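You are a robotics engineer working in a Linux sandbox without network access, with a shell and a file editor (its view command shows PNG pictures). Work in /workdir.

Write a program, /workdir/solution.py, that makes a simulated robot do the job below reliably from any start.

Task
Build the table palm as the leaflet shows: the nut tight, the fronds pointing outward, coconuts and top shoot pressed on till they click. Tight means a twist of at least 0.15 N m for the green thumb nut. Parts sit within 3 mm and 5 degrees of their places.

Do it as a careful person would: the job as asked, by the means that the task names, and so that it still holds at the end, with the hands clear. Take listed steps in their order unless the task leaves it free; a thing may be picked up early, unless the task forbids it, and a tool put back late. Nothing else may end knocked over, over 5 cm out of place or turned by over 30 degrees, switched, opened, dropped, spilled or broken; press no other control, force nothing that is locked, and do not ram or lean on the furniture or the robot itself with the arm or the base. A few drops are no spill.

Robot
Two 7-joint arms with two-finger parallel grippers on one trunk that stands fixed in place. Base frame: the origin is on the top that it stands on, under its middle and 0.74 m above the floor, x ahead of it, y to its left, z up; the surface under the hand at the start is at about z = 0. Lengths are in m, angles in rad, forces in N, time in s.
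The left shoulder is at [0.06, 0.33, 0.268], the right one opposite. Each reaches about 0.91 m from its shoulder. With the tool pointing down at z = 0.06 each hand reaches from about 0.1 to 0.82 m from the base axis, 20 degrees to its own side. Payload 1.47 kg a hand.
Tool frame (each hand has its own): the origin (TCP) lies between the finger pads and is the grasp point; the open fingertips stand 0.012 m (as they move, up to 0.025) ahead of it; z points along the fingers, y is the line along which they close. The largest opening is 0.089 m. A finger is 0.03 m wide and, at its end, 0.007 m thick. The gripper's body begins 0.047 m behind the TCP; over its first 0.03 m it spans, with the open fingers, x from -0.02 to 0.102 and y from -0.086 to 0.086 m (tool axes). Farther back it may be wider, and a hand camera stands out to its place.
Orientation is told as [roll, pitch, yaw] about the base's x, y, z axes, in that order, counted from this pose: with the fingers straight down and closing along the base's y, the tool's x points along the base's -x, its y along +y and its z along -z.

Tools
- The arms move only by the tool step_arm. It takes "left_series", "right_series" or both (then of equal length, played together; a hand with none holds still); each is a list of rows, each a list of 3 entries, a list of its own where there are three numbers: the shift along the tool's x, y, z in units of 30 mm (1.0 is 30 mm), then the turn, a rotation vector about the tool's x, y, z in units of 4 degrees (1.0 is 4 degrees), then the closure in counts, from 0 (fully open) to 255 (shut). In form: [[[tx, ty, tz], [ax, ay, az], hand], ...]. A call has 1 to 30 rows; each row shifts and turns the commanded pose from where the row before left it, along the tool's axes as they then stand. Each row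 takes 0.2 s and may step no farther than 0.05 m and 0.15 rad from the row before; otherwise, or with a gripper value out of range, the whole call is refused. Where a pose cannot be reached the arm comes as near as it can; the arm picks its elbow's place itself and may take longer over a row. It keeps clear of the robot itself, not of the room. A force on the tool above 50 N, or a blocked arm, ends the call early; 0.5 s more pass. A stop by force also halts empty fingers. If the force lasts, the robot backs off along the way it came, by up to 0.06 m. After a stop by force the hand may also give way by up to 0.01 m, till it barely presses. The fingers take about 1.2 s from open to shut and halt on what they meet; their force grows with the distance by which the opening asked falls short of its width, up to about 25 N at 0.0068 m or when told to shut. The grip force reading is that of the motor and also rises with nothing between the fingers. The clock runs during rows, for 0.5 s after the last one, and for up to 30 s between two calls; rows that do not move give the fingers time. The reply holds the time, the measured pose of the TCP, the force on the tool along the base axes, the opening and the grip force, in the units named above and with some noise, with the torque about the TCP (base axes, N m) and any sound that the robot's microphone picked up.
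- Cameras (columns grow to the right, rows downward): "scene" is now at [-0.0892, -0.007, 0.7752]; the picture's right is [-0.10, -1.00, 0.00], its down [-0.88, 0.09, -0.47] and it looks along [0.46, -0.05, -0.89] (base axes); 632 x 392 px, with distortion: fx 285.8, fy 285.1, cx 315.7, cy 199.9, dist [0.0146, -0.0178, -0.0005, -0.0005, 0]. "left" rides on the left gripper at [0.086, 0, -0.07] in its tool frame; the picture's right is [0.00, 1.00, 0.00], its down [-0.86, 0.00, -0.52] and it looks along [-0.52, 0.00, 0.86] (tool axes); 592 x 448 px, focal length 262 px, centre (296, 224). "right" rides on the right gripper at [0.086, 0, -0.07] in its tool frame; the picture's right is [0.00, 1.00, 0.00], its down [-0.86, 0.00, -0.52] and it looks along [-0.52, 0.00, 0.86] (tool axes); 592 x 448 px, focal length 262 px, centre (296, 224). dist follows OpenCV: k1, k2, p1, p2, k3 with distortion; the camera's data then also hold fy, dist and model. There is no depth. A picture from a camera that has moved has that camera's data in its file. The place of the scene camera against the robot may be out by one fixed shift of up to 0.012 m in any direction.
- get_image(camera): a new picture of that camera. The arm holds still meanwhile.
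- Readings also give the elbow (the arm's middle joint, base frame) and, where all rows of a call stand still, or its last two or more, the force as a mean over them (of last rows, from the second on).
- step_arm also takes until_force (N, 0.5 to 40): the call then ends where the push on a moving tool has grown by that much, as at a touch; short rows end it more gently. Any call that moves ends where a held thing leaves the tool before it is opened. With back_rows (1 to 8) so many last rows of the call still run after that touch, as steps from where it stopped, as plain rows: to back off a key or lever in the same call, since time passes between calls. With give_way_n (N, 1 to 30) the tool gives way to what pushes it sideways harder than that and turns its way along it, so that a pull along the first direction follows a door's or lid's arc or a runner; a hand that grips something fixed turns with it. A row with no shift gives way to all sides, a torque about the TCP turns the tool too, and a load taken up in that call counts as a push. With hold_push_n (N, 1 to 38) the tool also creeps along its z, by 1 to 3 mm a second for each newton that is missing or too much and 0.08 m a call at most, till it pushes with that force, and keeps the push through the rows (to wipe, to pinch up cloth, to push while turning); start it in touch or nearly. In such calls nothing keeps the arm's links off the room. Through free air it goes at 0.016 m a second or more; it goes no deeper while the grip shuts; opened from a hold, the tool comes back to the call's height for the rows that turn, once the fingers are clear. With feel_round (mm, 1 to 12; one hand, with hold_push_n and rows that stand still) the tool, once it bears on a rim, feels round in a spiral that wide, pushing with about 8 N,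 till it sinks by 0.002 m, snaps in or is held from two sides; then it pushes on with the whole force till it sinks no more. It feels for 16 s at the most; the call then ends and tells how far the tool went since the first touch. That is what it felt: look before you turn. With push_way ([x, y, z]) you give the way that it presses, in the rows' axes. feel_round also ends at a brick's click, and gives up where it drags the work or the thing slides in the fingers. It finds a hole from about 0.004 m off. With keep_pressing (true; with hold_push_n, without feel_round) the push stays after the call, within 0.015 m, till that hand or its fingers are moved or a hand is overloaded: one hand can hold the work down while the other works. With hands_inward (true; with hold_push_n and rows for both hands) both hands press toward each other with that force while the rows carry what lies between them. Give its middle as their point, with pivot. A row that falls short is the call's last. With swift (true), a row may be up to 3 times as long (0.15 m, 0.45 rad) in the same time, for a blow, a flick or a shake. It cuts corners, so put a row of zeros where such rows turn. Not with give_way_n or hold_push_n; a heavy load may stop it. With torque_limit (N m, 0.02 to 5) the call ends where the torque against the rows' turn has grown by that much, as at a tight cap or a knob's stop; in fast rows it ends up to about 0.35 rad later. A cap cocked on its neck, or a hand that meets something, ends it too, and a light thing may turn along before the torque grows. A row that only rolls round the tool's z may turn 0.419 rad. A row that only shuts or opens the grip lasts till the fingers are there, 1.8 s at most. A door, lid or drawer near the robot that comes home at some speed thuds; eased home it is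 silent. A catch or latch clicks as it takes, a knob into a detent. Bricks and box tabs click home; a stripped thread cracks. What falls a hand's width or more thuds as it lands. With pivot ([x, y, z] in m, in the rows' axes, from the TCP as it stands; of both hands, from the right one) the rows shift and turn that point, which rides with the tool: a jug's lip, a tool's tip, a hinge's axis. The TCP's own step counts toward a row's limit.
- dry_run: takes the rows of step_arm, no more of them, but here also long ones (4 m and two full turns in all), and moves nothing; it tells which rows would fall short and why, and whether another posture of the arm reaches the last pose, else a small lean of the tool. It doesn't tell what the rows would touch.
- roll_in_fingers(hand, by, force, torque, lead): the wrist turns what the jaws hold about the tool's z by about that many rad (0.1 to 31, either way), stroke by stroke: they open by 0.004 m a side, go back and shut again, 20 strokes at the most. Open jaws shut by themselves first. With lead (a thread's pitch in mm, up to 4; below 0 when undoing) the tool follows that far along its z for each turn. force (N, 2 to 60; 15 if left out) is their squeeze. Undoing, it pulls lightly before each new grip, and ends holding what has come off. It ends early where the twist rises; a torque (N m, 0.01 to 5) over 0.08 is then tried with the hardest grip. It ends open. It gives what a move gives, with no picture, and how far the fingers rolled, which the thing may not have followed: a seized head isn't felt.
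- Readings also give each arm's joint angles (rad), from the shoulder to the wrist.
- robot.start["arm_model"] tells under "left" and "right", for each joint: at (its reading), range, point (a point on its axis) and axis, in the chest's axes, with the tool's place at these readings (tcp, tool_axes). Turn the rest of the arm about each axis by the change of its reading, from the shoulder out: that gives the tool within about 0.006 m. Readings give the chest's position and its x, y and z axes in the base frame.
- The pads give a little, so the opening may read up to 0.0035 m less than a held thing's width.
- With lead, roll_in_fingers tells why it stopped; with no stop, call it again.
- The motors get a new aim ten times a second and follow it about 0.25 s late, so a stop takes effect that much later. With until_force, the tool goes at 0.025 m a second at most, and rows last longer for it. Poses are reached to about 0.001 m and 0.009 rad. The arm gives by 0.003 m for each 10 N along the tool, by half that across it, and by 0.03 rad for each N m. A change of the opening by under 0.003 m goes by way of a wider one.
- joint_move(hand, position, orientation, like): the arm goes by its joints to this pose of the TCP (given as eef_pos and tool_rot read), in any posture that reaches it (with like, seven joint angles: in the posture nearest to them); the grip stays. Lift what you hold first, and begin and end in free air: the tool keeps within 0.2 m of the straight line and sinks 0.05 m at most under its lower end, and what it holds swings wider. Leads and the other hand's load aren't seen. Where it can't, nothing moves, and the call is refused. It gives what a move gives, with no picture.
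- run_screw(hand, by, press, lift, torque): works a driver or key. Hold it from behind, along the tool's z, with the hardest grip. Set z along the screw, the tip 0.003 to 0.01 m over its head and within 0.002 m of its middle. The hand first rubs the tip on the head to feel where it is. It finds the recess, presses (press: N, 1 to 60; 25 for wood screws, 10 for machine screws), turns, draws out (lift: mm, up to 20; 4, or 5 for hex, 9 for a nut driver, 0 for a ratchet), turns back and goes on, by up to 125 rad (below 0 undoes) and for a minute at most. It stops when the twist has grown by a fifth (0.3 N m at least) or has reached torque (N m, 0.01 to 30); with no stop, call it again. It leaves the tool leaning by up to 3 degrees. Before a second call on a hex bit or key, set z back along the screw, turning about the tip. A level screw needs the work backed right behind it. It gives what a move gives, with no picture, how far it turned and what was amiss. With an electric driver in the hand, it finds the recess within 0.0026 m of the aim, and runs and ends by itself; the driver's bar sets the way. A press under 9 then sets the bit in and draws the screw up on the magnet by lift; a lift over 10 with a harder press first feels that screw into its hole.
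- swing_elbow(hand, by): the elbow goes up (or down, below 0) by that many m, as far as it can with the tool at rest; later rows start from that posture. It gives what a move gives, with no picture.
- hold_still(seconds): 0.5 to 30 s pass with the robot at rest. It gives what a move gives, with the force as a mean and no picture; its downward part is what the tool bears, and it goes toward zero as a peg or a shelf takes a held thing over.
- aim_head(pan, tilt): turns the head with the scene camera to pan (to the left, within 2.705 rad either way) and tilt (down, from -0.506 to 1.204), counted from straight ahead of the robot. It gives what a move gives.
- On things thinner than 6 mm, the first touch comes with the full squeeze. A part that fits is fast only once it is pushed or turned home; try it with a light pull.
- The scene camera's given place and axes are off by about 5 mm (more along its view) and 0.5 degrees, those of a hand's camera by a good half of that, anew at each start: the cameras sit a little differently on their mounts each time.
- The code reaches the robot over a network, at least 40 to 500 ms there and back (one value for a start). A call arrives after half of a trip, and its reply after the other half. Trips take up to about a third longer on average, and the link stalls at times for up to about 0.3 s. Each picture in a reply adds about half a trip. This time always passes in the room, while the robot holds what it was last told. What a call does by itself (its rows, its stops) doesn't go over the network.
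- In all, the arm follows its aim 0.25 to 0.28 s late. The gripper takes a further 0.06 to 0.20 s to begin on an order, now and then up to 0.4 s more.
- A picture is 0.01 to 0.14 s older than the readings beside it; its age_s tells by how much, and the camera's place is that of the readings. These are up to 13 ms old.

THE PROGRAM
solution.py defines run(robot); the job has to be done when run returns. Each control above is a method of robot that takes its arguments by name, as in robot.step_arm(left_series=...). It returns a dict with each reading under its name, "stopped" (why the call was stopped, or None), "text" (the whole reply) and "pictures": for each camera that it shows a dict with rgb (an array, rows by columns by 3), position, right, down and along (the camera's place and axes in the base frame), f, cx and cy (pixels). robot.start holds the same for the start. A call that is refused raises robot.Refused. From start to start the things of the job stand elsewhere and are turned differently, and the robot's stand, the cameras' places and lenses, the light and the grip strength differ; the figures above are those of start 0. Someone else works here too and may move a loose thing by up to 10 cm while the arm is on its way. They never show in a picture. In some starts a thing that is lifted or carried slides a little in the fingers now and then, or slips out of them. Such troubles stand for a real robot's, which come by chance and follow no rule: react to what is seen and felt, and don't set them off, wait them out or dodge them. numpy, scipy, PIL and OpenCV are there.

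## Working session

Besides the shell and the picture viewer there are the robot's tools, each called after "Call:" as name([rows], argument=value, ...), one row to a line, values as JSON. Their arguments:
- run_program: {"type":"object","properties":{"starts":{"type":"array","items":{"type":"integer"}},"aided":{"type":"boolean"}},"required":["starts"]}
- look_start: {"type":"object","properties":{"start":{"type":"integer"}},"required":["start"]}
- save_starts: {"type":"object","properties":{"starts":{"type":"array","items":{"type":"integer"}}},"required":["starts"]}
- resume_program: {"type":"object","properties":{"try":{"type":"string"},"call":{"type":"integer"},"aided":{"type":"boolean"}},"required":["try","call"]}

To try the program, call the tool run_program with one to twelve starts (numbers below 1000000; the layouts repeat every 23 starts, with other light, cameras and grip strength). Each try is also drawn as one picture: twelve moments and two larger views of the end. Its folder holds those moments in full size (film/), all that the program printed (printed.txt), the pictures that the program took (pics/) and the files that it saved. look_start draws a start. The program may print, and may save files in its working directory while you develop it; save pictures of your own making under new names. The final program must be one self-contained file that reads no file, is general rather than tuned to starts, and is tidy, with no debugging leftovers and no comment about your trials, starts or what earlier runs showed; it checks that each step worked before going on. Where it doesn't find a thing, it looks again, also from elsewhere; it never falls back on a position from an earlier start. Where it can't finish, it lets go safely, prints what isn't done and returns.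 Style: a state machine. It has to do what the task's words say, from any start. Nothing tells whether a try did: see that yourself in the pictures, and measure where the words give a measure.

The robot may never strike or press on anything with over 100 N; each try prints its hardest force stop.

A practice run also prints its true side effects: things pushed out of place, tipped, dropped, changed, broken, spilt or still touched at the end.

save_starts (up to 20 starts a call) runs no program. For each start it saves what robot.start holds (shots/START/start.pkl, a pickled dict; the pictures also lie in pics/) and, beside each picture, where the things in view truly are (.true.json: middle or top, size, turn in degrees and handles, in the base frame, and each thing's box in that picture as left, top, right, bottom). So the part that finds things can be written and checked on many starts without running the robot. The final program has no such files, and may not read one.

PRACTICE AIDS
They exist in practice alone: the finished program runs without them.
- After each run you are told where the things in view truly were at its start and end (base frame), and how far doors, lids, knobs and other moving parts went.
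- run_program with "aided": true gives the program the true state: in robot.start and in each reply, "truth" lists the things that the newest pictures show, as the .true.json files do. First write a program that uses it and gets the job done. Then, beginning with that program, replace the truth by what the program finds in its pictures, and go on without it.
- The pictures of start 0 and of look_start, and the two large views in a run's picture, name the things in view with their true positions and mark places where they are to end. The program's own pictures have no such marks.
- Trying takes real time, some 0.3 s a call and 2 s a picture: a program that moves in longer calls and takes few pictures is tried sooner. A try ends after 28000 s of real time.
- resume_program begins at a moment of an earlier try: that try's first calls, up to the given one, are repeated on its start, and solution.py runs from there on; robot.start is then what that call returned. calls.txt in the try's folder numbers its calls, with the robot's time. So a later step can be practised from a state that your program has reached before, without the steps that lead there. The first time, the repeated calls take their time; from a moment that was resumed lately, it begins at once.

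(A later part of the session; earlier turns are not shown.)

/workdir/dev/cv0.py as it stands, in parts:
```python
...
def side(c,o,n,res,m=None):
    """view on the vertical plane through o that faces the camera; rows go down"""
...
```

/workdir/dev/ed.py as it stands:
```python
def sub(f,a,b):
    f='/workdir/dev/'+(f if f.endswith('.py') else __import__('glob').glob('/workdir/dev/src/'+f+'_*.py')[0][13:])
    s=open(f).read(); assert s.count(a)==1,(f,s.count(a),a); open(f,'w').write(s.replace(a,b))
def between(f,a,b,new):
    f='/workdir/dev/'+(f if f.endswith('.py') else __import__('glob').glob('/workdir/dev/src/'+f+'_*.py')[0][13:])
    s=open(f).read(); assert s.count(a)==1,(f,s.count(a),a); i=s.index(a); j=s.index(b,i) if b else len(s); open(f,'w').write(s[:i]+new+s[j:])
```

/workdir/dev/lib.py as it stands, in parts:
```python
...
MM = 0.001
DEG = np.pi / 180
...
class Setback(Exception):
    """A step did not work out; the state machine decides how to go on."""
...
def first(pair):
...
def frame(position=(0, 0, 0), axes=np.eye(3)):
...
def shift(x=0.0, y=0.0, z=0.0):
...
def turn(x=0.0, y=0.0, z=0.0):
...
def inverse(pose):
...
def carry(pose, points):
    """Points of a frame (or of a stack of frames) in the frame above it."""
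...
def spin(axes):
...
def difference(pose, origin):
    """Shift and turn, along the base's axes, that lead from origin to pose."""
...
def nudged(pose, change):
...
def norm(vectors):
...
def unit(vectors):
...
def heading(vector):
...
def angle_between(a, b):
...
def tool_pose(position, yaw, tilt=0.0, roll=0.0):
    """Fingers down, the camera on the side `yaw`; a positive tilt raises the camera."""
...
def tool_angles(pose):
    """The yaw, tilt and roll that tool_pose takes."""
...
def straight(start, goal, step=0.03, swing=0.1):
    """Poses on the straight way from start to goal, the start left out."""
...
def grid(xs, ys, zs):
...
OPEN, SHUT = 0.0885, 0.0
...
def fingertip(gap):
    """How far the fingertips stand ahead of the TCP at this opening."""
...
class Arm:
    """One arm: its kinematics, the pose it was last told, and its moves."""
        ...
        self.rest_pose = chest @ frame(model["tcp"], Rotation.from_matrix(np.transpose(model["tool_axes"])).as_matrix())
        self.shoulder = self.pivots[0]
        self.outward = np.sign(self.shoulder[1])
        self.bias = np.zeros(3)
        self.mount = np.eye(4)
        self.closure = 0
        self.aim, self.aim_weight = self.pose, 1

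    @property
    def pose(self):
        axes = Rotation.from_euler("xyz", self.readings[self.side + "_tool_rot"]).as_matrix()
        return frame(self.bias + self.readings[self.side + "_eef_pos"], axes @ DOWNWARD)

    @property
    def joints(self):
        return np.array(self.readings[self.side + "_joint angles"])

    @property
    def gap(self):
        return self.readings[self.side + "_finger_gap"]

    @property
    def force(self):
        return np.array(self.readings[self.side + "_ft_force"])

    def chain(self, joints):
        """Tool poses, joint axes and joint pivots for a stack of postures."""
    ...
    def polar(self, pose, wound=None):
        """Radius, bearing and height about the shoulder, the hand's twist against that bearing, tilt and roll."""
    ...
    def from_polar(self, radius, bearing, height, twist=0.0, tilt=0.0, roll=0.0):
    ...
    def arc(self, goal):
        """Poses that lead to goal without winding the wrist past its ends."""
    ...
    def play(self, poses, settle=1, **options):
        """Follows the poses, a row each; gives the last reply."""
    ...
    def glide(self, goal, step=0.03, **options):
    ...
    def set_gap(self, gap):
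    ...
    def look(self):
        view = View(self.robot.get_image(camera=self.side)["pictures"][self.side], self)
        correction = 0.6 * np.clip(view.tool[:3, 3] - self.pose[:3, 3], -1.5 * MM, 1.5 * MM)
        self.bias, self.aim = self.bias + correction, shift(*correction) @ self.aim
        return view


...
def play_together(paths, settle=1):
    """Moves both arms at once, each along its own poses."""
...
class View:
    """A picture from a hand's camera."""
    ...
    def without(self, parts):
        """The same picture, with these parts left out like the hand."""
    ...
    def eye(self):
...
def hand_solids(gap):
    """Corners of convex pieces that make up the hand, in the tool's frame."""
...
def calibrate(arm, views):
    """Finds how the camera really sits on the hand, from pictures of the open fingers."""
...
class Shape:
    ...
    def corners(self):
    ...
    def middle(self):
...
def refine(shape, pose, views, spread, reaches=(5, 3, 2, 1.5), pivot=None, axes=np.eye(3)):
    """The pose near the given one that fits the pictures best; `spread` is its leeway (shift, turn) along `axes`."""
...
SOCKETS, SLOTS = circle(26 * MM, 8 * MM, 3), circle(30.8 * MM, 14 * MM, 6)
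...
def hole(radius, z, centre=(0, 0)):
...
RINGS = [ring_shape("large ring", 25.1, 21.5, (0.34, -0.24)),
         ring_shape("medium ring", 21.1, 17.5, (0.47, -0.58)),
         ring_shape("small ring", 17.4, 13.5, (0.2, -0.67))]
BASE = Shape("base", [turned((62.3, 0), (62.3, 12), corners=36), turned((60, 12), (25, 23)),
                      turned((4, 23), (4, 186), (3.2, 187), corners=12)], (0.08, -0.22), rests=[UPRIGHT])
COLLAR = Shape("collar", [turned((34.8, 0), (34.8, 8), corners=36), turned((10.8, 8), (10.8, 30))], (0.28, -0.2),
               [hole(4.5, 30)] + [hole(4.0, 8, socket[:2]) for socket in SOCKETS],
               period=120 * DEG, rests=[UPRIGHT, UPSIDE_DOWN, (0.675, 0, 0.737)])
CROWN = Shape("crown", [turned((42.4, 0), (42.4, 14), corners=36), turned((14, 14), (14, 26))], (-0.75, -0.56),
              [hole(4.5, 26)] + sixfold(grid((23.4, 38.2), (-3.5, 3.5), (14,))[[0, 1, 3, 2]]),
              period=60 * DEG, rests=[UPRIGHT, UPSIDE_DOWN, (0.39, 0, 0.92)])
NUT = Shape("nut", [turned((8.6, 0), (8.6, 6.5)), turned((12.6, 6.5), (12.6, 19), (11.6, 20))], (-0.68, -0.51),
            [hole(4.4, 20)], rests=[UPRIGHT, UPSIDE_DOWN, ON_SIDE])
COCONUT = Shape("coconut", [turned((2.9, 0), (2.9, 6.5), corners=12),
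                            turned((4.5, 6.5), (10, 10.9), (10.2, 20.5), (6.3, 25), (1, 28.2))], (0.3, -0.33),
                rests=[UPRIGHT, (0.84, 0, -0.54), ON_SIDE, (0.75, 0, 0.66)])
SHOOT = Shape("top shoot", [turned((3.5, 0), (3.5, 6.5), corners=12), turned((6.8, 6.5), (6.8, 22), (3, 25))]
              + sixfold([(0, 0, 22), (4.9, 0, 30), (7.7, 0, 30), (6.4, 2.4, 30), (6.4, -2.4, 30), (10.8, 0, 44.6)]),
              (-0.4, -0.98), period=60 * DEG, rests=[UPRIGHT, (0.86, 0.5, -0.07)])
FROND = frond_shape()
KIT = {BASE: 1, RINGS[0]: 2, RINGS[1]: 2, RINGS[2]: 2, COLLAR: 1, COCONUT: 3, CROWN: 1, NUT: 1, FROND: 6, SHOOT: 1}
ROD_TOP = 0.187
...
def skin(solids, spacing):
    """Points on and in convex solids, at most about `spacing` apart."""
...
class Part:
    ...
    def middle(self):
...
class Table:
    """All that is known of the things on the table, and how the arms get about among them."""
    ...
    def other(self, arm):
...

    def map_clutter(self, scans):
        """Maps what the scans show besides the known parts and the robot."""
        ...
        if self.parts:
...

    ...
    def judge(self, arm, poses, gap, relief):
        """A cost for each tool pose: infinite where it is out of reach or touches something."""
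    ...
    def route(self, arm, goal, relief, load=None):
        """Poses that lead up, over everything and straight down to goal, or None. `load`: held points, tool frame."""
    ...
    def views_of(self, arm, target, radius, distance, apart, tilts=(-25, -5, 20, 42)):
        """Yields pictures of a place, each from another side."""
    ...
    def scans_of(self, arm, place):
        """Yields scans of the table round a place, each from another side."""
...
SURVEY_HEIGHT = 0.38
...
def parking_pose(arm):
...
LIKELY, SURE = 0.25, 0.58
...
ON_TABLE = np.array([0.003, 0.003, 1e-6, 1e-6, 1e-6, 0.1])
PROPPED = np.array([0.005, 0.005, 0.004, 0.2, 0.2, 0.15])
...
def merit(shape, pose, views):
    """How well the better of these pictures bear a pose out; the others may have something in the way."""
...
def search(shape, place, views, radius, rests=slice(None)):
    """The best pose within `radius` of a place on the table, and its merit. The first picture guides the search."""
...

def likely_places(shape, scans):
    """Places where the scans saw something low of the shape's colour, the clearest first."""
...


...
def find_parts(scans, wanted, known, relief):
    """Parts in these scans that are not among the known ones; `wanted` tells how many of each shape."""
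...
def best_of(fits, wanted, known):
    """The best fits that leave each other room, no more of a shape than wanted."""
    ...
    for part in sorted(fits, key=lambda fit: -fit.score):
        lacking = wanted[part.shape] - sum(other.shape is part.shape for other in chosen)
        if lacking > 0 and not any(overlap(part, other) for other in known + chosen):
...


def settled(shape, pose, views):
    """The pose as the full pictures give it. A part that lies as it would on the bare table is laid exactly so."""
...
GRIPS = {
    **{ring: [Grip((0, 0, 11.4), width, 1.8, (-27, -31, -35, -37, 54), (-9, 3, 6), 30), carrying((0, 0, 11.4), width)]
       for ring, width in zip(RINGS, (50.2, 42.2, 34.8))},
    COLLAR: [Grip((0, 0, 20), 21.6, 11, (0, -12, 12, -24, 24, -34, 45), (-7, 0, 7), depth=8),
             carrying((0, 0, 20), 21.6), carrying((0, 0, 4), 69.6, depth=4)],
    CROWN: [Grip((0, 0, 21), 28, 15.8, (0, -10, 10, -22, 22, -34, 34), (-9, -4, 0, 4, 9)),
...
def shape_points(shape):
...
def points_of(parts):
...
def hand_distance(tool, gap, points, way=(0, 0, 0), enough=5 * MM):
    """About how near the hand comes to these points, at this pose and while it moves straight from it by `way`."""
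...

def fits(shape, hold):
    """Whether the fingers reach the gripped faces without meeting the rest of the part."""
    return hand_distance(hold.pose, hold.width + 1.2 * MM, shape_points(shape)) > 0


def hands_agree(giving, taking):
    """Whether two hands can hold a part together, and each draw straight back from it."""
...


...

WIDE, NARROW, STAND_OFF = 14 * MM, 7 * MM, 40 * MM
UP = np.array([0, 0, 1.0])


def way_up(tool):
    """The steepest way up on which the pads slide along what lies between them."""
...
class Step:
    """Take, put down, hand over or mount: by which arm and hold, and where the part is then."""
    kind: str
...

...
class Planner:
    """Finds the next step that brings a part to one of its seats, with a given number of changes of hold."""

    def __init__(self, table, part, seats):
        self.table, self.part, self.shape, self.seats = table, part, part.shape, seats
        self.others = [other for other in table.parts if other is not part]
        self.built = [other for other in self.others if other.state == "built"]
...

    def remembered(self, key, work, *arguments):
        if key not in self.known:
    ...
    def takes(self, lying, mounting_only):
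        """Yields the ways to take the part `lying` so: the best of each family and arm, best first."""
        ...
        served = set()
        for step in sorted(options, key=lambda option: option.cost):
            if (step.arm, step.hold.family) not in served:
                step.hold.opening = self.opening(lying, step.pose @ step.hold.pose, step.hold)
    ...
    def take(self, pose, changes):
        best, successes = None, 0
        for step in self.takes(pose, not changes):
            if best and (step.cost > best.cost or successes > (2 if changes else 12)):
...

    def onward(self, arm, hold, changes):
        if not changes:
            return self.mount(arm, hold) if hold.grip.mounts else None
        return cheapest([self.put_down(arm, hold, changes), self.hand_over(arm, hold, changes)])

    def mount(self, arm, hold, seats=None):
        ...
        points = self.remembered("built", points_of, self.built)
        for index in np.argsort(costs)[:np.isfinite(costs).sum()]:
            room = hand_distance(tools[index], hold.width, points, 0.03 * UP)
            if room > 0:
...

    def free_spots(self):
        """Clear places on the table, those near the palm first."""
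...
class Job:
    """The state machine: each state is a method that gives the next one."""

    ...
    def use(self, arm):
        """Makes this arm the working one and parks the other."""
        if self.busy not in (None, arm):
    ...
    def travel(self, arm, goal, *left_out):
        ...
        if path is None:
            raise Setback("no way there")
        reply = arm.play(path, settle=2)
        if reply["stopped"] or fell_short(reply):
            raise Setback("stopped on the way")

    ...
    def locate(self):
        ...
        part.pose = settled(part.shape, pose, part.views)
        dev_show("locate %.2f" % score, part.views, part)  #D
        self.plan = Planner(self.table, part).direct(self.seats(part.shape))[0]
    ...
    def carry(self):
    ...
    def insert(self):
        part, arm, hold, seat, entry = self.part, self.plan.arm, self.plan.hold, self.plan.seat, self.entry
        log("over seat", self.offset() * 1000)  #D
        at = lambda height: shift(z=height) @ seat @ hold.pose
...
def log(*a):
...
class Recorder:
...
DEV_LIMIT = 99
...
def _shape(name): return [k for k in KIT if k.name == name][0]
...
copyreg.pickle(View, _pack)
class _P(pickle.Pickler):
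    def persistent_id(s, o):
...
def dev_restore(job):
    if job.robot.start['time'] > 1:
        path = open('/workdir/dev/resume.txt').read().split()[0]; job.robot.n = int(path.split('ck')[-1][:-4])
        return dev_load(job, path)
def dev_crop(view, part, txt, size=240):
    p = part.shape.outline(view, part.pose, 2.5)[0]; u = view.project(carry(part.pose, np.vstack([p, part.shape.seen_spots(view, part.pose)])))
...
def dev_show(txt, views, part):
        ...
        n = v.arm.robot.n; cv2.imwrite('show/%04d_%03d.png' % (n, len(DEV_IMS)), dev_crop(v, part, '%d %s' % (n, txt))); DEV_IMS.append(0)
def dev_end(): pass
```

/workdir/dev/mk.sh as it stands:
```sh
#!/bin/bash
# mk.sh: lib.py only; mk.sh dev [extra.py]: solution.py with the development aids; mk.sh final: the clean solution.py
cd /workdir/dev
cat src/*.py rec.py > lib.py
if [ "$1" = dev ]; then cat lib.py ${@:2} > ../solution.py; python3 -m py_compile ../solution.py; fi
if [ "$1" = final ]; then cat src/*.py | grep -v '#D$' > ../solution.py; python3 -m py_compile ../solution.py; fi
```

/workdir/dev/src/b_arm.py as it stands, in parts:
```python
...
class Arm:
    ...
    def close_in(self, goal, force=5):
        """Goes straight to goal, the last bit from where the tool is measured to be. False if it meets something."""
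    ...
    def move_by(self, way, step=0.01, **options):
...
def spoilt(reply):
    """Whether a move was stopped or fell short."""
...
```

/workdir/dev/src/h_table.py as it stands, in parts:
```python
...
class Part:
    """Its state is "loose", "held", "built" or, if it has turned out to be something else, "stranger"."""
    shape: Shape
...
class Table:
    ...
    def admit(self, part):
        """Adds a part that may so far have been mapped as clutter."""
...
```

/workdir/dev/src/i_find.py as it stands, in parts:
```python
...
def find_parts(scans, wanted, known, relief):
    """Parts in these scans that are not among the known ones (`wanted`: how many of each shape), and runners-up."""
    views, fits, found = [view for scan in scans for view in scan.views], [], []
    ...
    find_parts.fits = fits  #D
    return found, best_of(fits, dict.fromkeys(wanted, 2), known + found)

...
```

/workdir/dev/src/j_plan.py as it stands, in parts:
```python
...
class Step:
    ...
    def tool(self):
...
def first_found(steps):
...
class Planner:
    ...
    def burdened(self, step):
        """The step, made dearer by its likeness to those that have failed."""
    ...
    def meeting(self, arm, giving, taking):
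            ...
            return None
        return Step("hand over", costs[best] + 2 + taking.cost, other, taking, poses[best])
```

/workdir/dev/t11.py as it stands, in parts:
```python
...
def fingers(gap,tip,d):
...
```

```bash
cd /workdir/dev; cp src/m_job.py src_v1/m_job_old2.py
cat > /tmp/e.py <<'EOF'
import sys; sys.path.insert(0,'/workdir/dev')
from ed import *
between('j','def fits(','def hands_agree','''def fits(shape, hold):
    """Whether the fingers reach the gripped faces without meeting the rest of the part."""
    return hand_distance(hold.pose, hold.width + 1.2 * MM, shape_points(shape)) > 0


''')
sub('j','''    @property
    def width(self):
        return self.grip.width * MM
''','''    @property
    def width(self):
        return self.grip.width * MM

    @property
    def centre(self):
        return np.multiply(self.grip.centre, MM)

    def agrees_with(self, gap):
        return max(self.width - 7 * MM, 2 * MM) < gap < self.width + 6.5 * MM
''')
sub('j','''    """Finds the next step that brings a part to one of its seats, with a given number of changes of hold."""

    def __init__(self, table, part, seats):
        self.table, self.part, self.shape, self.seats = table, part, part.shape, seats
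''','''    """Finds the steps that bring a part to one of these seats or, with no seats, to a free place on the table."""

    def __init__(self, table, part, seats=()):
        self.table, self.part, self.shape, self.seats = table, part, part.shape, np.array(seats)
''')
sub('j','''    def remembered(self''','''    def first_step(self):
        return first_found(self.take(self.part.pose, changes) for changes in range(MOST_CHANGES + 1))

    def next_step(self, arm, hold):
        return first_found(self.onward(arm, hold, changes) for changes in range(MOST_CHANGES + 1))

    def can_take(self):
        return any(self.takes(self.part.pose))

    def remembered(self''')
sub('j','''WIDE, NARROW, STAND_OFF = 14 * MM, 7 * MM, 40 * MM
''','''WIDE, NARROW, STAND_OFF = 14 * MM, 7 * MM, 40 * MM
MOST_CHANGES = 3
''')
sub('j','''        best, successes = None, 0
        for step in self.takes(pose, not changes):''','''        """The best take from which the part gets there with so many changes of hold."""
        best, successes = None, 0
        for step in self.takes(pose, len(self.seats) and not changes):''')
sub('j','''    def onward(self, arm, hold, changes):
''','''    def onward(self, arm, hold, changes):
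        if not len(self.seats):
            return self.put_down(arm, hold)
''')
sub('j','''    @property
    def seat(self):
        return self.then.seat if self.then else self.pose
''','''    @property
    def length(self):
        return 1 + (self.then.length if self.then else 0)
''')
between('j','''        for index in np.argsort(costs)[:np.isfinite(costs).sum()]:
            room''','    def free_spots','''        steps = [self.burdened(Step("mount", cost, arm, hold, seat)) for cost, seat in zip(costs, self.seats)
                 if np.isfinite(cost)]
        for step in sorted(steps, key=lambda option: option.cost):
            room = hand_distance(step.tool, hold.width, points, 0.03 * UP)
            if room > 0:
                room = min(room, hand_distance(step.tool, hold.width + NARROW, points, 0.03 * UP))
            if room > (1.4 * MM if hold.misread is None else 0):
                step.cost += 0.4 * max(4 - room / MM, 0)
                return step
        return None

''')
sub('j','''        for step in sorted(options, key=lambda option: option.cost):
            if (step.arm''','''        for step in sorted(options, key=lambda option: option.cost):
            if (step.arm''')
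sub('j','''        return Step("hand over", costs[best] + 2 + taking.cost, other, taking, poses[best])''','''        step = Step("hand over", costs[best] + 2 + taking.cost, other, copy.copy(taking), poses[best])
        step.way_out = -STAND_OFF * step.tool[:3, 2]
        return step''')
sub('h','''    def map_clutter(''','''    def those(self, state, shape=None):
        return [part for part in self.parts if part.state == state and shape in (None, part.shape)]

    def lacking(self):
        """How many parts of each shape are not known to be anywhere."""
        known = [part.shape for part in self.parts if part.state != "stranger"]
        return {shape: count - known.count(shape) for shape, count in KIT.items() if known.count(shape) < count}

    def map_clutter(''')
sub('i','''        lacking = wanted[part.shape] - sum''','''        lacking = wanted.get(part.shape, 0) - sum''')
EOF
python3 /tmp/e.py
cat > src/k_hold.py <<'EOF'


# ---------------------------------------------------------------- a part in the fingers, a part in its seat

IN_FINGERS = (0.003, 0.0007, 0.003, 0.02, 0.1, 0.02)
MISREAD_AT_MOST = np.array([0, 0, 4.5 * MM, 5 * DEG, 5 * DEG, 5 * DEG])
SLIDES = [np.array([x * MM, 0, z * MM, 0, tilt * DEG, 0]) for x, z, tilt in grid((-4, 0, 4), (-6, 0, 6), (-12, 0, 12))]
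IN_SEAT = (0.002, 0.002, 0.003, 0.03, 0.03, 0.1)
PRESENT = 0.15


def watch_hold(shape, hold, view):
    """Brings a hold up to date from a picture of the part in the fingers.

    One picture tells little of distance and tilt, so these are read against the first picture of the hold."""
    known = view.tool @ inverse(hold.pose) @ shift(*hold.centre)
    sight, across = unit(known[:3, 3] - view.eye), view.tool[:3, 1]
    axes = np.c_[np.cross(across, sight), across, sight]
    to_base = np.kron(np.eye(2), axes)

    def moved(change):
        return nudged(known, to_base @ change) @ shift(*-hold.centre)

    def fitted(change):
        pose = refine(shape, moved(change), [view], IN_FINGERS, pivot=hold.centre, axes=axes)
        return merit(shape, pose, [view]), difference(pose @ shift(*hold.centre), known) @ to_base

    misread = np.zeros(6) if hold.misread is None else hold.misread
    unmoved = merit(shape, moved(misread), [view])
    score, change = fitted(misread)
    if score < max(0.7 * hold.merit, 0.3):
        best = max((fitted(misread + slide) for slide in SLIDES), key=first)
        score, change = best if best[0] > score + 0.1 else (score, change)
    dev_show("hand %.2f/%.2f" % (score, unmoved), [view], Part(shape, moved(change)))  #D
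    change = (change - misread) * (score > PRESENT)
    log("in hand %.2f/%.2f/%.2f" % (score, unmoved, hold.merit), (change * np.repeat([1000, 1 / DEG], 3)).round(1))  #D
    if hold.misread is None:
        hold.misread, hold.merit = change * (np.abs(change) < MISREAD_AT_MOST), score
        change = change - hold.misread
    elif score < unmoved + 0.04 or (abs(change[0]) < 0.8 * MM and abs(change[4]) < 2 * DEG):
        change = np.clip(change, -0.8 * MM, 0.8 * MM) * (1, 1, 0, 0, 0, 0)
    hold.pose = inverse(moved(change)) @ view.tool


def sighting(part, views):
    """The pose in which the pictures show a part that should be in its seat, or None if they don't show it."""
    pose = refine(part.shape, part.pose, views, IN_SEAT, (8, 5, 3, 2, 1.5))
    score = merit(part.shape, pose, views)
    log("sighting %s %.2f" % (part.shape.name, score), (difference(pose @ shift(*part.shape.middle), part.pose @ shift(*part.shape.middle)) * np.repeat([1000, 1 / DEG], 3)).round(1))  #D
    dev_show("seat %.2f" % score, views, Part(part.shape, pose))  #D
    return pose if score > PRESENT else None


def in_place(part, pose):
    """Whether a sighted pose agrees with the part's seat."""
    if pose is None:
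        return False
    askew = spin(inverse(part.pose) @ pose) * (1, 1, part.shape is FROND)
    return norm(carry(pose, part.shape.middle) - part.middle) < 3.5 * MM and norm(askew) < 5 * DEG
EOF
cat > src/l_palm.py <<'EOF'


# ---------------------------------------------------------------- the palm

BASE_TOP = 23.8 * MM
STACKED = {**dict.fromkeys(RINGS, 16 * MM), COLLAR: 30 * MM, CROWN: 26 * MM, NUT: 20 * MM}
PLUGGED = {COCONUT: 6.5 * MM, FROND: 12.2 * MM, SHOOT: 6.5 * MM}
CLICKING = (COCONUT, SHOOT)
LEAD, TIGHT = 1.25 * MM, 0.15


def shape_due(table):
    return next((shape for shape, count in KIT.items() if len(table.those("built", shape)) < count), None)


def free_seats(table, shape):
    """The poses in which a part of this shape can be built in next."""
    spins = [turn(z=angle * DEG) for angle in range(0, 360, 15)]
    if shape is COCONUT:
        mouths = [table.those("built", COLLAR)[0].pose @ shift(*socket) @ spun for socket in SOCKETS for spun in spins]
    elif shape is FROND:
        mouths = [table.those("built", CROWN)[0].pose @ shift(*slot) @ turn(z=heading(slot)) for slot in SLOTS]
    else:
        height = BASE_TOP + sum(STACKED.get(part.shape, 0) for part in table.those("built"))
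        mouths = [shift(*table.those("built", BASE)[0].pose[:2, 3], height) @ spun for spun in spins]
    seats = [mouth @ shift(z=-PLUGGED.get(shape, 0)) for mouth in mouths]
    return [seat for seat in seats if all(norm(seat[:3, 3] - part.pose[:3, 3]) > 0.01 for part in table.those("built", shape))]


def entry_height(shape, seat):
    """How far over its seat a part first meets the palm."""
    return PLUGGED.get(shape, ROD_TOP - seat[2, 3])


def covered_by(table, seat):
    """The loose parts that no hand could take any more with a frond in this seat."""
    frond = Part(FROND, seat, "built")
    near = [part for part in table.those("loose")
            if norm(part.middle[:2] - frond.middle[:2]) < 0.2 and Planner(table, part).can_take()]
    table.parts.append(frond)
    covered = {part for part in near if not Planner(table, part).can_take()}
    table.parts.remove(frond)
    return covered


def pressing_pose(table, part):
    """An arm and the pose in which its shut fingertips rest on top of a part."""
    top = carry(part.pose, (0, 0, part.shape.corners[:, 2].max()))
    poses = np.array([tool_pose(top, yaw * DEG, tilt * DEG) @ shift(z=-fingertip(SHUT))
                      for yaw in range(0, 360, 15) for tilt in (0, -10, 10)])
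    built = table.those("built")
    points, relief = points_of([other for other in built if other is not part]), table.relief(*built)
    awkward = [0.8 * (5 - hand_distance(shift(z=-4 * MM) @ pose, SHUT, points) / MM) + 60 * (1 + pose[2, 2]) for pose in poses]
    options = [(cost, arm, pose) for arm in table.arms
               for cost, pose in zip(table.judge(arm, poses, SHUT, relief) + awkward, poses) if np.isfinite(cost)]
    if not options:
        raise Setback("no way to press it")
    return min(options, key=first)[1:]


def twist_range(table, arm):
    """How far either way the hand can twist about the upright line that it stands on."""
    place = arm.polar(arm.aim, arm.joints[6])
    twists = np.linspace(-2.9, 2.9, 59)
    poses = np.array([arm.from_polar(*place[:3], twist) for twist in twists])
    stretches, _ = ndimage.label(np.isfinite(table.judge(arm, poses, 0.035, table.relief(*table.those("built")))))
    nearest = np.argmin(np.abs(twists - place[3]) + 10 * (stretches == 0))
    return twists[stretches == stretches[nearest]][[0, -1]]
EOF
cat > src/m_job.py <<'EOF'


# ---------------------------------------------------------------- the job

PATIENCE = 24
HOVER, FAR_OFF = 10 * MM, 0.12


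class Job:
    """The state machine: each state is a method that gives the next one."""

    def __init__(self, robot):
        self.robot = robot
        self.arms = [Arm(robot, side) for side in ("left", "right")]
        self.table = Table(self.arms)
        self.leads, self.clues, self.surveys = [], [], 0
        self.part, self.seats, self.views, self.step = None, [], [], None
        self.arm = self.hold = None
        self.most_built = self.fruitless = 0
        self.troubles = []

    def run(self):
        state = self.wake
        state = dev_restore(self) or state  #D
        while state:
            try:
                dev_state(self, state)  #D
                state = state()
            except Exception as trouble:
                dev_trouble(self, trouble)  #D
                self.troubles.append(f"{state.__name__}: {trouble}")
                self.fruitless += 1
                state = self.recover if self.fruitless < PATIENCE + 6 else None
        self.report()

    def report(self):
        undone = {shape.name: count - len(self.table.those("built", shape)) for shape, count in KIT.items()}
        undone = [f"{count} {name}" for name, count in undone.items() if count]
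        if undone:
            print("Not built in:", ", ".join(undone) + ".", "Last trouble:", *self.troubles[-1:] or ["not found"])
        else:
            print("The palm is built.")

    # ---- getting about

    def use(self, arm):
        """Makes this arm the working one and parks the other."""
        if self.arm not in (None, arm):
            self.travel(self.arm, parking_pose(self.arm))
        self.arm = arm

    def travel(self, arm, goal):
        laden = self.hold and arm is self.arm
        load = carry(inverse(self.hold.pose), skin(self.part.shape.solids, 0.01)) if laden else None
        path = self.table.route(arm, goal, self.table.relief(), load)
        if path is None:
            raise Setback("no way there")
        if spoilt(arm.play(path, settle=2)):
            raise Setback("stopped on the way")

    def nearest_arm(self, place):
        return min(self.arms, key=lambda arm: abs(norm(place[:2] - arm.shoulder[:2]) - 0.42) - 0.1 * (arm is self.arm))

    def pictures(self, target, radius, count, arm=None, apart=60 * DEG):
        """Close pictures of a thing from different sides, by the other arm if this one can't take them."""
        arm, views = arm or self.nearest_arm(target), []
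        for hand in (arm, self.table.other(arm)):
            if len(views) < count:
                self.use(hand)
                looks = self.table.views_of(hand, target, radius, 0.11 + 0.6 * radius, apart)
                views += itertools.islice(looks, count - len(views))
        return views

    # ---- finding things

    def wake(self):
        """Raises both hands and learns how their cameras sit."""
        before = {arm: View(self.robot.start["pictures"][arm.side], arm) for arm in self.arms}
        play_together({arm: straight(arm.aim, frame([*arm.aim[:2, 3], SURVEY_HEIGHT], arm.aim[:3, :3]))
                       for arm in self.arms}, 2)
        for arm in self.arms:
            calibrate(arm, [before[arm], arm.look()])
        return self.survey

    def survey(self):
        """Scans the whole table for the parts that are lacking."""
        if self.arm:
            self.travel(self.arm, parking_pose(self.arm))
        scans, unmapped = survey(self.arms, SURVEYS[self.surveys % len(SURVEYS)]), not self.table.parts
        self.surveys += 1
        play_together({arm: arm.arc(parking_pose(arm)) for arm in self.arms})
        if unmapped:
            self.table.map_clutter(scans)
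        self.leads += find_parts(scans, self.table.lacking(), self.table.parts, self.table.relief())
        self.follow_leads()
        if unmapped:
            self.table.map_clutter(scans)
        return self.choose

    def follow_leads(self):
        for part in best_of(self.leads, self.table.lacking(), self.table.parts):
            log("found", part.shape.name, round(part.score, 2), (part.middle * 1000).round(), "tilt %.0f" % (angle_between(part.pose[:3, 2], UP) / DEG))  #D
            self.leads.remove(part)
            self.table.admit(part)

    def seek(self):
        """Scans the table round the place where a part was last known to be."""
        place, lacking, scans, finds = self.clues.pop(), self.table.lacking(), [], []
        self.use(self.nearest_arm(place))
        for scan in itertools.islice(self.table.scans_of(self.arm, place), 3):
            scans.append(scan)
            finds = find_parts(scans, lacking, self.table.parts, self.table.relief())
            if sum(part.score > SURE for part in finds) >= sum(lacking.values()):
                break
        self.leads += finds
        return self.choose

    def miss(self, part, place):
        """A part is not where it should be: either it has moved, or it never was one."""
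        if part.confirmed or part.score > SURE:
            self.table.parts.remove(part)
            self.clues.append(place)
        else:
            part.state = "stranger"

    def locate_base(self):
        base = self.table.those("loose", BASE)[0]
        views = self.pictures(carry(base.pose, (0, 0, ROD_TOP - 0.04)), 0.05, 4, apart=100 * DEG)
        base.pose = refine(BASE, shift(*base.pose[:2, 3]), views, ON_TABLE, (8, 5, 3, 2, 1.5)) if views else base.pose
        dev_show("base", views, base); log("base", base.pose[:2, 3], merit(BASE, base.pose, views))  #D
        if views and merit(BASE, base.pose, views) > PRESENT:
            base.state = "built"
        else:
            self.miss(base, base.middle)
        return self.choose

    # ---- deciding

    def choose(self):
        """Picks the part that is next, or one that has to be moved out of the way first."""
        shape, self.step = shape_due(self.table), None
        built = len(self.table.those("built"))
        self.fruitless = 0 if built > self.most_built else self.fruitless + 1
        self.most_built = max(built, self.most_built)
        if built > DEV_LIMIT: return self.finish  #D
        if shape is None:
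            return self.inspect
        if self.fruitless > PATIENCE:
            return self.finish
        if self.clues:
            return self.seek
        self.follow_leads()
        loose = self.table.those("loose", shape)
        if not loose:
            return self.survey
        if shape is BASE:
            return self.locate_base
        seats = free_seats(self.table, shape)
        covered = [covered_by(self.table, seat) if shape is FROND else set() for seat in seats]
        options = []
        for part in loose:
            harmless = [seat for seat, parts in zip(seats, covered) if parts <= {part}]
            step = harmless and Planner(self.table, part, harmless).first_step()
            if step:
                options.append((step.cost + 0.5 * (step.arm is not self.arm) - self.urgency(part, step), part, harmless, step))
        if options:
            _, self.part, self.seats, self.step = min(options, key=first)
        else:
            self.part, self.seats = self.stumbling_block(loose, seats, set().union(*covered))
        return self.locate

    def urgency(self, part, step):
        """Parts that lie near the palm or need several holds go first, while there is most room."""
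        distance = norm(part.middle[:2] - self.table.those("built", BASE)[0].middle[:2])
        return 6 * max(1 - distance / 0.25, 0) + 5 * (step.length - 2)

    def stumbling_block(self, loose, seats, covered):
        """With no plan for any part that is due: the part to turn to instead, and its seats (none: move it away)."""
        for part in loose:
            if not part.confirmed:
                return part, seats
        neighbours = [other for other in self.table.those("loose") for part in loose
                      if 0 < norm(other.middle - part.middle) < other.shape.radius + part.shape.radius + 0.05]
        for part in [*covered, *neighbours]:
            if Planner(self.table, part).first_step():
                return part, []
        return loose[self.fruitless % len(loose)], seats

    # ---- taking a part

    def locate(self):
        part = self.part
        self.views = self.pictures(part.middle, part.shape.radius, 2, self.step and self.step.arm)
        score, pose = sighted_near(part, self.views) if self.views else (0, None)
        log("locate %.2f survey %.2f" % (score, part.score))  #D
        dev_show("locate %.2f" % score, self.views, Part(part.shape, part.pose if pose is None else pose))  #D
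        if score < (LIKELY if part.confirmed or part.score > SURE else 0.32):
            self.miss(part, part.middle)
            return self.choose
        part.pose, part.confirmed = settled(part.shape, pose, self.views), True
        return self.plan

    def plan(self):
        self.step = Planner(self.table, self.part, self.seats).first_step()
        if self.step is None:
            raise Setback(f"no way to take the {self.part.shape.name}")
        return self.take

    def take(self):
        part, step, arm = self.part, self.step, self.step.arm
        dev_step(self)  #D
        righting = inverse(part.pose) @ step.pose
        self.use(arm)
        arm.set_gap(step.hold.opening)
        self.travel(arm, shift(*step.way_out) @ step.tool)
        if norm(step.way_out) > 1.3 * STAND_OFF:
            arm.glide(shift(*STAND_OFF * unit(step.way_out)) @ step.tool, 0.01, settle=2, until_force=5)
        view = arm.look()
        log("hover %.2f" % merit(part.shape, part.pose, [view])); before = part.pose  #D
        if merit(part.shape, part.pose, [view]) < PRESENT:
            dev_show("gone", [view], part)  #D
            arm.glide(shift(*step.way_out) @ step.tool)
            part.failures.append(step)
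            return self.locate
        part.pose = settled(part.shape, part.pose, self.views + [view, view])
        dev_show("hover", [view], part); log("  refit", (difference(part.pose, before) * np.repeat([1000, 1 / DEG], 3)).round(1))  #D
        step.pose = part.pose @ righting
        self.grasp(step)
        part.state, self.hold = "held", step.hold
        watch_hold(part.shape, self.hold, arm.look())
        if spoilt(arm.move_by(step.way_out)):
            raise Setback("the part did not come up")
        return self.proceed

    def grasp(self, step):
        """Closes in on the part and grips it; draws back if that fails."""
        arm, hold = step.arm, step.hold
        if arm.close_in(step.tool):
            arm.set_gap(SHUT)
            arm.play([arm.aim], settle=0)
            log("gap %.1f of %.1f" % (arm.gap * 1000, hold.width * 1000), (difference(arm.pose, step.tool) * 1000).round(1))  #D
            if hold.agrees_with(arm.gap):
                offset = carry(inverse(arm.pose) @ step.pose, hold.centre) - carry(inverse(hold.pose), hold.centre)
                hold.pose = hold.pose @ shift(*-offset * (1, 0, 1))
                return
            dev_show("bad grip", [arm.look()], Part(self.part.shape, step.pose))  #D
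            arm.set_gap(hold.opening)
        arm.glide(shift(*step.way_out) @ step.tool, 0.01)
        raise Setback("the grip failed")

    def proceed(self):
        """Decides where the held part goes next."""
        self.step = None
        if self.hold.failures < 2 and self.fruitless <= PATIENCE:
            self.step = Planner(self.table, self.part, self.seats).next_step(self.arm, self.hold)
        self.step = self.step or Planner(self.table, self.part).put_down(self.arm, self.hold)
        if self.step is None:
            return self.lower
        dev_step(self)  #D
        return {"mount": self.bring, "put down": self.put_down, "hand over": self.hand_over}[self.step.kind]

    def look_at_hold(self):
        if not self.hold.agrees_with(self.arm.gap):
            raise Setback("the part has left the fingers")
        view = self.arm.look()
        watch_hold(self.part.shape, self.hold, view)
        self.part.pose = self.arm.pose @ inverse(self.hold.pose)
        return view

    def let_go(self, state, pose):
        """Opens the fingers and draws them up, off the part."""
        arm, width = self.arm, max(self.arm.gap, self.hold.width)
        arm.set_gap(min(width + NARROW, OPEN))
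        self.part.state, self.part.pose, self.hold = state, pose, None
        arm.move_by(0.012 * way_up(arm.aim), 4 * MM, settle=0)
        arm.move_by(0.028 * way_up(arm.aim), settle=2)

    # ---- changing the hold

    def put_down(self):
        self.travel(self.arm, shift(z=0.025) @ self.step.tool)
        self.look_at_hold()
        if self.arm.close_in(shift(z=2 * MM) @ self.step.tool, 3):
            self.arm.move_by(-5 * MM * UP, 1 * MM, until_force=2)
        if self.height() > 8 * MM:
            raise Setback("something is in the way")
        self.let_go("loose", self.step.pose)
        return self.choose

    def lower(self):
        """With no plan for the held part: sets it down on whatever is under it."""
        self.arm.move_by(-self.arm.aim[2, 3] * UP, 5 * MM, until_force=3)
        self.let_go("loose", self.arm.pose @ inverse(self.hold.pose))
        return self.choose

    def hand_over(self):
        part, step, giver, taker = self.part, self.step, self.arm, self.step.arm
        self.travel(giver, step.pose @ self.hold.pose)
        self.look_at_hold()
        giver.close_in(step.pose @ self.hold.pose)
        taker.set_gap(step.hold.opening)
        in_the_way = [carry(giver.pose, solid) for solid in hand_solids(giver.gap)]
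        try:
            self.travel(taker, step.tool @ shift(z=-FAR_OFF))
            views = [taker.look().without(in_the_way)]
            if spoilt(taker.glide(step.tool @ shift(z=-STAND_OFF), 0.01, settle=2, until_force=5)):
                raise Setback("the hands can't meet")
            views.append(taker.look().without(in_the_way))
            expected = giver.pose @ inverse(self.hold.pose)
            step.pose = refine(part.shape, expected, views, (0.002,) * 3 + (0.04,) * 3, (8, 5, 3, 2, 1.5))
            dev_show("meet", views, Part(part.shape, step.pose)); log("meet %.2f" % merit(part.shape, step.pose, views), (difference(step.pose, expected) * np.repeat([1000, 1 / DEG], 3)).round(1))  #D
            self.grasp(step)
        except Setback:
            taker.glide(step.tool @ shift(z=-FAR_OFF)) if norm(taker.aim[:3, 3] - step.tool[:3, 3]) < FAR_OFF else None
            self.travel(taker, parking_pose(taker))
            raise
        giver.set_gap(min(self.hold.width + WIDE, OPEN))
        self.arm, self.hold = taker, step.hold
        giver.move_by(-STAND_OFF * giver.aim[:3, 2])
        giver.move_by((STAND_OFF - FAR_OFF) * giver.aim[:3, 2], 0.03)
        self.travel(giver, parking_pose(giver))
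        self.look_at_hold()
        return self.proceed

    # ---- building a part in

    def height(self):
        """How far the held part is over the place that it goes to."""
        return (self.arm.pose @ inverse(self.hold.pose))[2, 3] - self.step.pose[2, 3]

    def sink_to(self, height, step, force, **options):
        reply = self.arm.move_by((height - self.height()) * UP, step, until_force=force, **options)
        log("  sunk", (difference(self.arm.pose @ inverse(self.hold.pose), self.step.pose) * 1000).round(1))  #D
        if not self.hold.agrees_with(self.arm.gap):
            raise Setback("the part has left the fingers")
        return reply

    def clicked(self):
        sounds = [word for word in self.arm.heard if word in ("snap", "click", "pop")]
        return bool(sounds) and sounds[-1] != "pop"

    def bring(self):
        """Carries the part over its seat."""
        entry = entry_height(self.part.shape, self.step.pose)
        self.travel(self.arm, shift(z=entry + HOVER) @ self.step.tool)
        view = self.look_at_hold()
        dev_target(self, view)  #D
        self.arm.heard = []
        if not self.arm.close_in(shift(z=entry + 3 * MM) @ self.step.tool):
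            return self.back_out
        return self.enter

    def enter(self):
        """Gets the part onto the rod or into its hole."""
        shape, arm = self.part.shape, self.arm
        entry = entry_height(shape, self.step.pose)
        inside = entry - (2 * MM if shape is NUT else min(5 * MM, entry / 2))
        log("over seat", (difference(arm.pose @ inverse(self.hold.pose), self.step.pose) * 1000).round(1))  #D
        self.sink_to(max(entry - 0.012, -3 * MM), 1.5 * MM, 4)
        if self.height() > inside:
            down = (arm.aim[:3, :3].T @ -UP).tolist()
            arm.play([arm.aim] * 3, settle=0, hold_push_n=10, feel_round=4, push_way=down)
        if self.height() > inside:
            return self.back_out
        return self.screw if shape is NUT else self.seat

    def seat(self):
        """Slides the part down and pushes it home."""
        shape = self.part.shape
        for _ in range(3):
            if self.height() > 9 * MM:
                self.sink_to(6 * MM, 5 * MM, 12, settle=0)
        for force in (4, 10):
            if self.height() > 1.2 * MM or (not self.clicked() if shape in CLICKING else force == 4):
                self.sink_to(-(2 + 0.4 * force) * MM, 1 * MM, force)
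        if self.height() > 3.5 * MM:
            return self.back_out
        self.let_go("built", self.step.pose)
        return self.check

    def back_out(self):
        entry = entry_height(self.part.shape, self.step.pose)
        self.arm.move_by((entry + 2 * HOVER - self.height()) * UP, 5 * MM)
        raise Setback("the part did not go in")

    def roll(self, angle, rate, **options):
        """Turns the hand about its own axis; clockwise, seen from above, for a positive angle."""
        count = max(1, int(np.ceil(abs(angle) / rate)))
        return self.arm.play([self.arm.aim @ turn(z=angle * k / count) for k in range(1, count + 1)], **options)

    def screw(self):
        """Runs the nut down in strokes with a light grip, then tightens it slowly with the hardest."""
        arm, width = self.arm, self.hold.width
        least, most = twist_range(self.table, arm)
        turned, resisting = 0.0, False
        while turned < 80:
            twist = arm.polar(arm.aim, arm.joints[6])[3]
            angle = np.clip(twist - least, 0.01, 1.0 if resisting else 7.0)
            arm.move_by(-(LEAD * angle / (2 * np.pi) + 0.5 * MM) * UP, settle=0)
            reply = self.roll(angle, 0.04 if resisting else 0.3, torque_limit=1.5 * TIGHT if resisting else 0.1)
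            turned += twist - arm.polar(arm.pose, arm.joints[6])[3]
            log("  stroke %.2f turned %.1f height %.1f" % (angle, turned, self.height() * 1000))  #D
            if resisting and (reply["stopped"] or abs(reply[arm.side + "_moment"][2]) > 1.2 * TIGHT):
                self.let_go("built", self.step.pose)
                return self.check
            resisting = bool(reply["stopped"]) or (turned > 50 and not resisting)
            level = max(arm.pose[2, 3], self.step.tool[2, 3])
            arm.set_gap(width + NARROW)
            self.roll(arm.polar(arm.aim, arm.joints[6])[3] - (min(most, least + 1.5) if resisting else most), 0.41, settle=2)
            arm.aim = arm.pose
            arm.close_in(tool_pose((*self.step.pose[:2, 3], level), tool_angles(arm.aim)[0]))
            arm.set_gap(SHUT if resisting else width - 4 * MM)
            if not self.hold.agrees_with(arm.gap):
                raise Setback("the nut has left the rod")
        raise Setback("the nut does not get tight")

    # ---- checking

    def check(self):
        """Looks whether the part is in its seat, and how the collar and the crown are turned."""
        part, clicked = self.part, self.clicked()
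        pose = sighting(part, [self.arm.look()]) if part.shape not in (COLLAR, CROWN) else None
        if not in_place(part, pose) and not self.verify(part):
            return self.choose
        if part.shape is NUT:
            self.verify(self.table.those("built", CROWN)[0])
        return self.press if part.shape in CLICKING and not clicked else self.choose

    def verify(self, part):
        """Takes a good look at a part that should be built in; if it isn't, it is loose again."""
        views = self.pictures(part.middle, part.shape.radius, 3, self.arm)
        pose = sighting(part, views) if views else part.pose
        if pose is None:
            self.miss(part, part.middle)
        elif not in_place(part, pose):
            part.state, part.pose = "loose", pose
        elif part.shape in (COLLAR, CROWN):
            part.pose = shift(*pose[:2, 3], part.pose[2, 3]) @ turn(z=heading(pose[:, 0]))
        return in_place(part, pose) and part.state == "built"

    def press(self):
        """Presses a part that has not clicked with the shut fingertips."""
        arm, pose = pressing_pose(self.table, self.part)
        self.use(arm)
        arm.set_gap(SHUT)
        self.travel(arm, shift(z=0.02) @ pose)
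        arm.heard = []
        arm.close_in(shift(z=4 * MM) @ pose)
        for force in (15, 30):
            if not self.clicked():
                arm.glide(shift(z=-(4 + 0.4 * force) * MM) @ pose, 1.5 * MM, until_force=force)
        arm.glide(shift(z=0.03) @ pose, 5 * MM, settle=2)
        if not self.clicked():
            self.part.state = "loose"
            raise Setback("no click")
        return self.choose

    def inspect(self):
        """Looks the finished palm over."""
        top = self.table.those("built", SHOOT)[0].middle
        views = self.pictures(top, 0.16, 3, self.arm, 110 * DEG)
        for part in self.table.those("built", FROND) + self.table.those("built", SHOOT):
            if views and not in_place(part, sighting(part, views)):
                self.verify(part)
        return self.choose if shape_due(self.table) else self.finish

    # ---- setbacks and the end

    def recover(self):
        """Goes on with the part if it is still held; otherwise looks for it."""
        part, step, self.step = self.part, self.step, None
        if step:
            part.failures.append(step)
        if not self.hold:
            return self.choose
        arm = self.arm
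        arm.play([arm.aim] * 2, settle=0)
        if self.hold.agrees_with(arm.gap):
            self.hold.failures += 1
            return self.proceed
        place = arm.pose[:3, 3]
        over_seat = step and step.kind == "mount" and norm(place[:2] - step.tool[:2, 3]) < 0.01
        self.let_go("built" if over_seat and part.shape is not NUT else "loose", step.pose if over_seat else part.pose)
        if part.state == "built":
            return self.check
        self.miss(part, place)
        return self.choose

    def finish(self):
        if self.arm:
            self.travel(self.arm, parking_pose(self.arm))
        return None


def run(robot):
    robot = Recorder(robot)  #D
    Job(robot).run()
EOF
cat > /tmp/e.py <<'EOF'
import sys; sys.path.insert(0,'/workdir/dev')
from ed import *
sub('i','''    """Parts in these scans that are not among the known ones (`wanted`: how many of each shape), and runners-up."""''','''    """Parts in these scans besides the known ones: as many of each shape as `wanted`, and two runners-up."""''')
sub('i','return found, best_of(','return found + best_of(')
sub('i','''def likely_places(''','''def sighted_near(part, views):
    """The merit and pose of a part near where it is thought to be, on the table or not."""
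    pose = refine(part.shape, part.pose, views, PROPPED)
    lying = search(part.shape, part.middle, views, 0.015)
    return max(lying, (merit(part.shape, pose, views) - 0.05, pose), key=first)


def likely_places(''')
between('rec.py','class _P(','def dev_crop','''def _grip(name, i): return GRIPS[_shape(name)][i]
copyreg.pickle(Grip, lambda g: (_grip, [(s.name, i) for s in GRIPS for i, x in enumerate(GRIPS[s]) if x is g][0]))
class _P(pickle.Pickler):
    def persistent_id(s, o):
        if isinstance(o, Recorder): return 'robot'
        if isinstance(o, Arm): return o.side
def dev_state(job, state):
    sys.modules[__name__] = _MOD
    log('== %s %s  call %d cpu %.0f %s' % (state.__name__, job.part.shape.name if job.part else '', job.robot.n, time.process_time(), time.strftime('%H:%M:%S')))
    if state.__name__ in DEV_CK:
        with open('ck%d.pkl' % job.robot.n, 'wb') as f:
            _P(f).dump((state.__name__, {**job.__dict__, **({'views': []} if state.__name__ != 'take' else {})}, [{k: v for k, v in a.__dict__.items() if k != 'readings'} for a in job.arms]))
DEV_CK = ('choose', 'proceed', 'screw', 'enter')
def dev_trouble(job, e):
    log('!! TROUBLE', repr(e))
    if not isinstance(e, (Setback, job.robot.Refused)):
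        log(traceback.format_exc()); job.bugs = getattr(job, 'bugs', 0) + 1
        if job.bugs > 1: job.fruitless = 99
def dev_name(q, shape):
    return '%s:%s %.1f %s%d/%d' % (q.kind, q.arm.side[0], q.cost, 'abcde'[GRIPS[shape].index(q.hold.grip)], *q.hold.family[2:4]) + (' > ' + dev_name(q.then, shape) if q.then else '')
def dev_step(job):
    q = job.step
    log('step', dev_name(q, job.part.shape), 'open %.0f' % (q.hold.opening * 1000), 'at', (q.pose[:3, 3] * 1000).round(), 'tool', (np.array(tool_angles(q.tool)) / DEG).round(), 'out', q.way_out)
def dev_target(job, view):
    s = job.part.shape; T = job.table
    target = T.those('built', {COCONUT: COLLAR, FROND: CROWN, SHOOT: NUT}.get(s, BASE))[0]
    v = view.without(job.part.solids); seen = refine(target.shape, target.pose, [v], ON_TABLE)
    log('target %.2f' % merit(target.shape, target.pose, [v]), (difference(seen, target.pose) * np.repeat([1000, 1 / DEG], 3)).round(1))
def dev_load(job, path):
    class U(pickle.Unpickler):
        def persistent_load(s, k): return job.robot if k == 'robot' else job.arms[k == 'right']
        def find_class(s, m, n): return globals()[n] if n in globals() and not m.startswith(('numpy', 'builtins', 'collections')) else super().find_class(m, n)
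    name, d, arms = U(open(path, 'rb')).load()
    for a, x in zip(job.arms, arms): a.__dict__.update(x)
    d.pop('arms'); job.__dict__.update(d); job.table.arms = job.arms; return getattr(job, name)
def dev_restore(job):
    if job.robot.start['time'] > 1:
        path = open('/workdir/dev/resume.txt').read().split()[0]; job.robot.n = int(path.split('ck')[-1][:-4])
        return dev_load(job, path)
''')
sub('rec.py','def dev_end(): pass\n','')
EOF
python3 /tmp/e.py; ./mk.sh; python3 -c "import lib"; python3 -m pyflakes lib.py 2>&1 | head
```

```text
python3.13: No module named pyflakes
```

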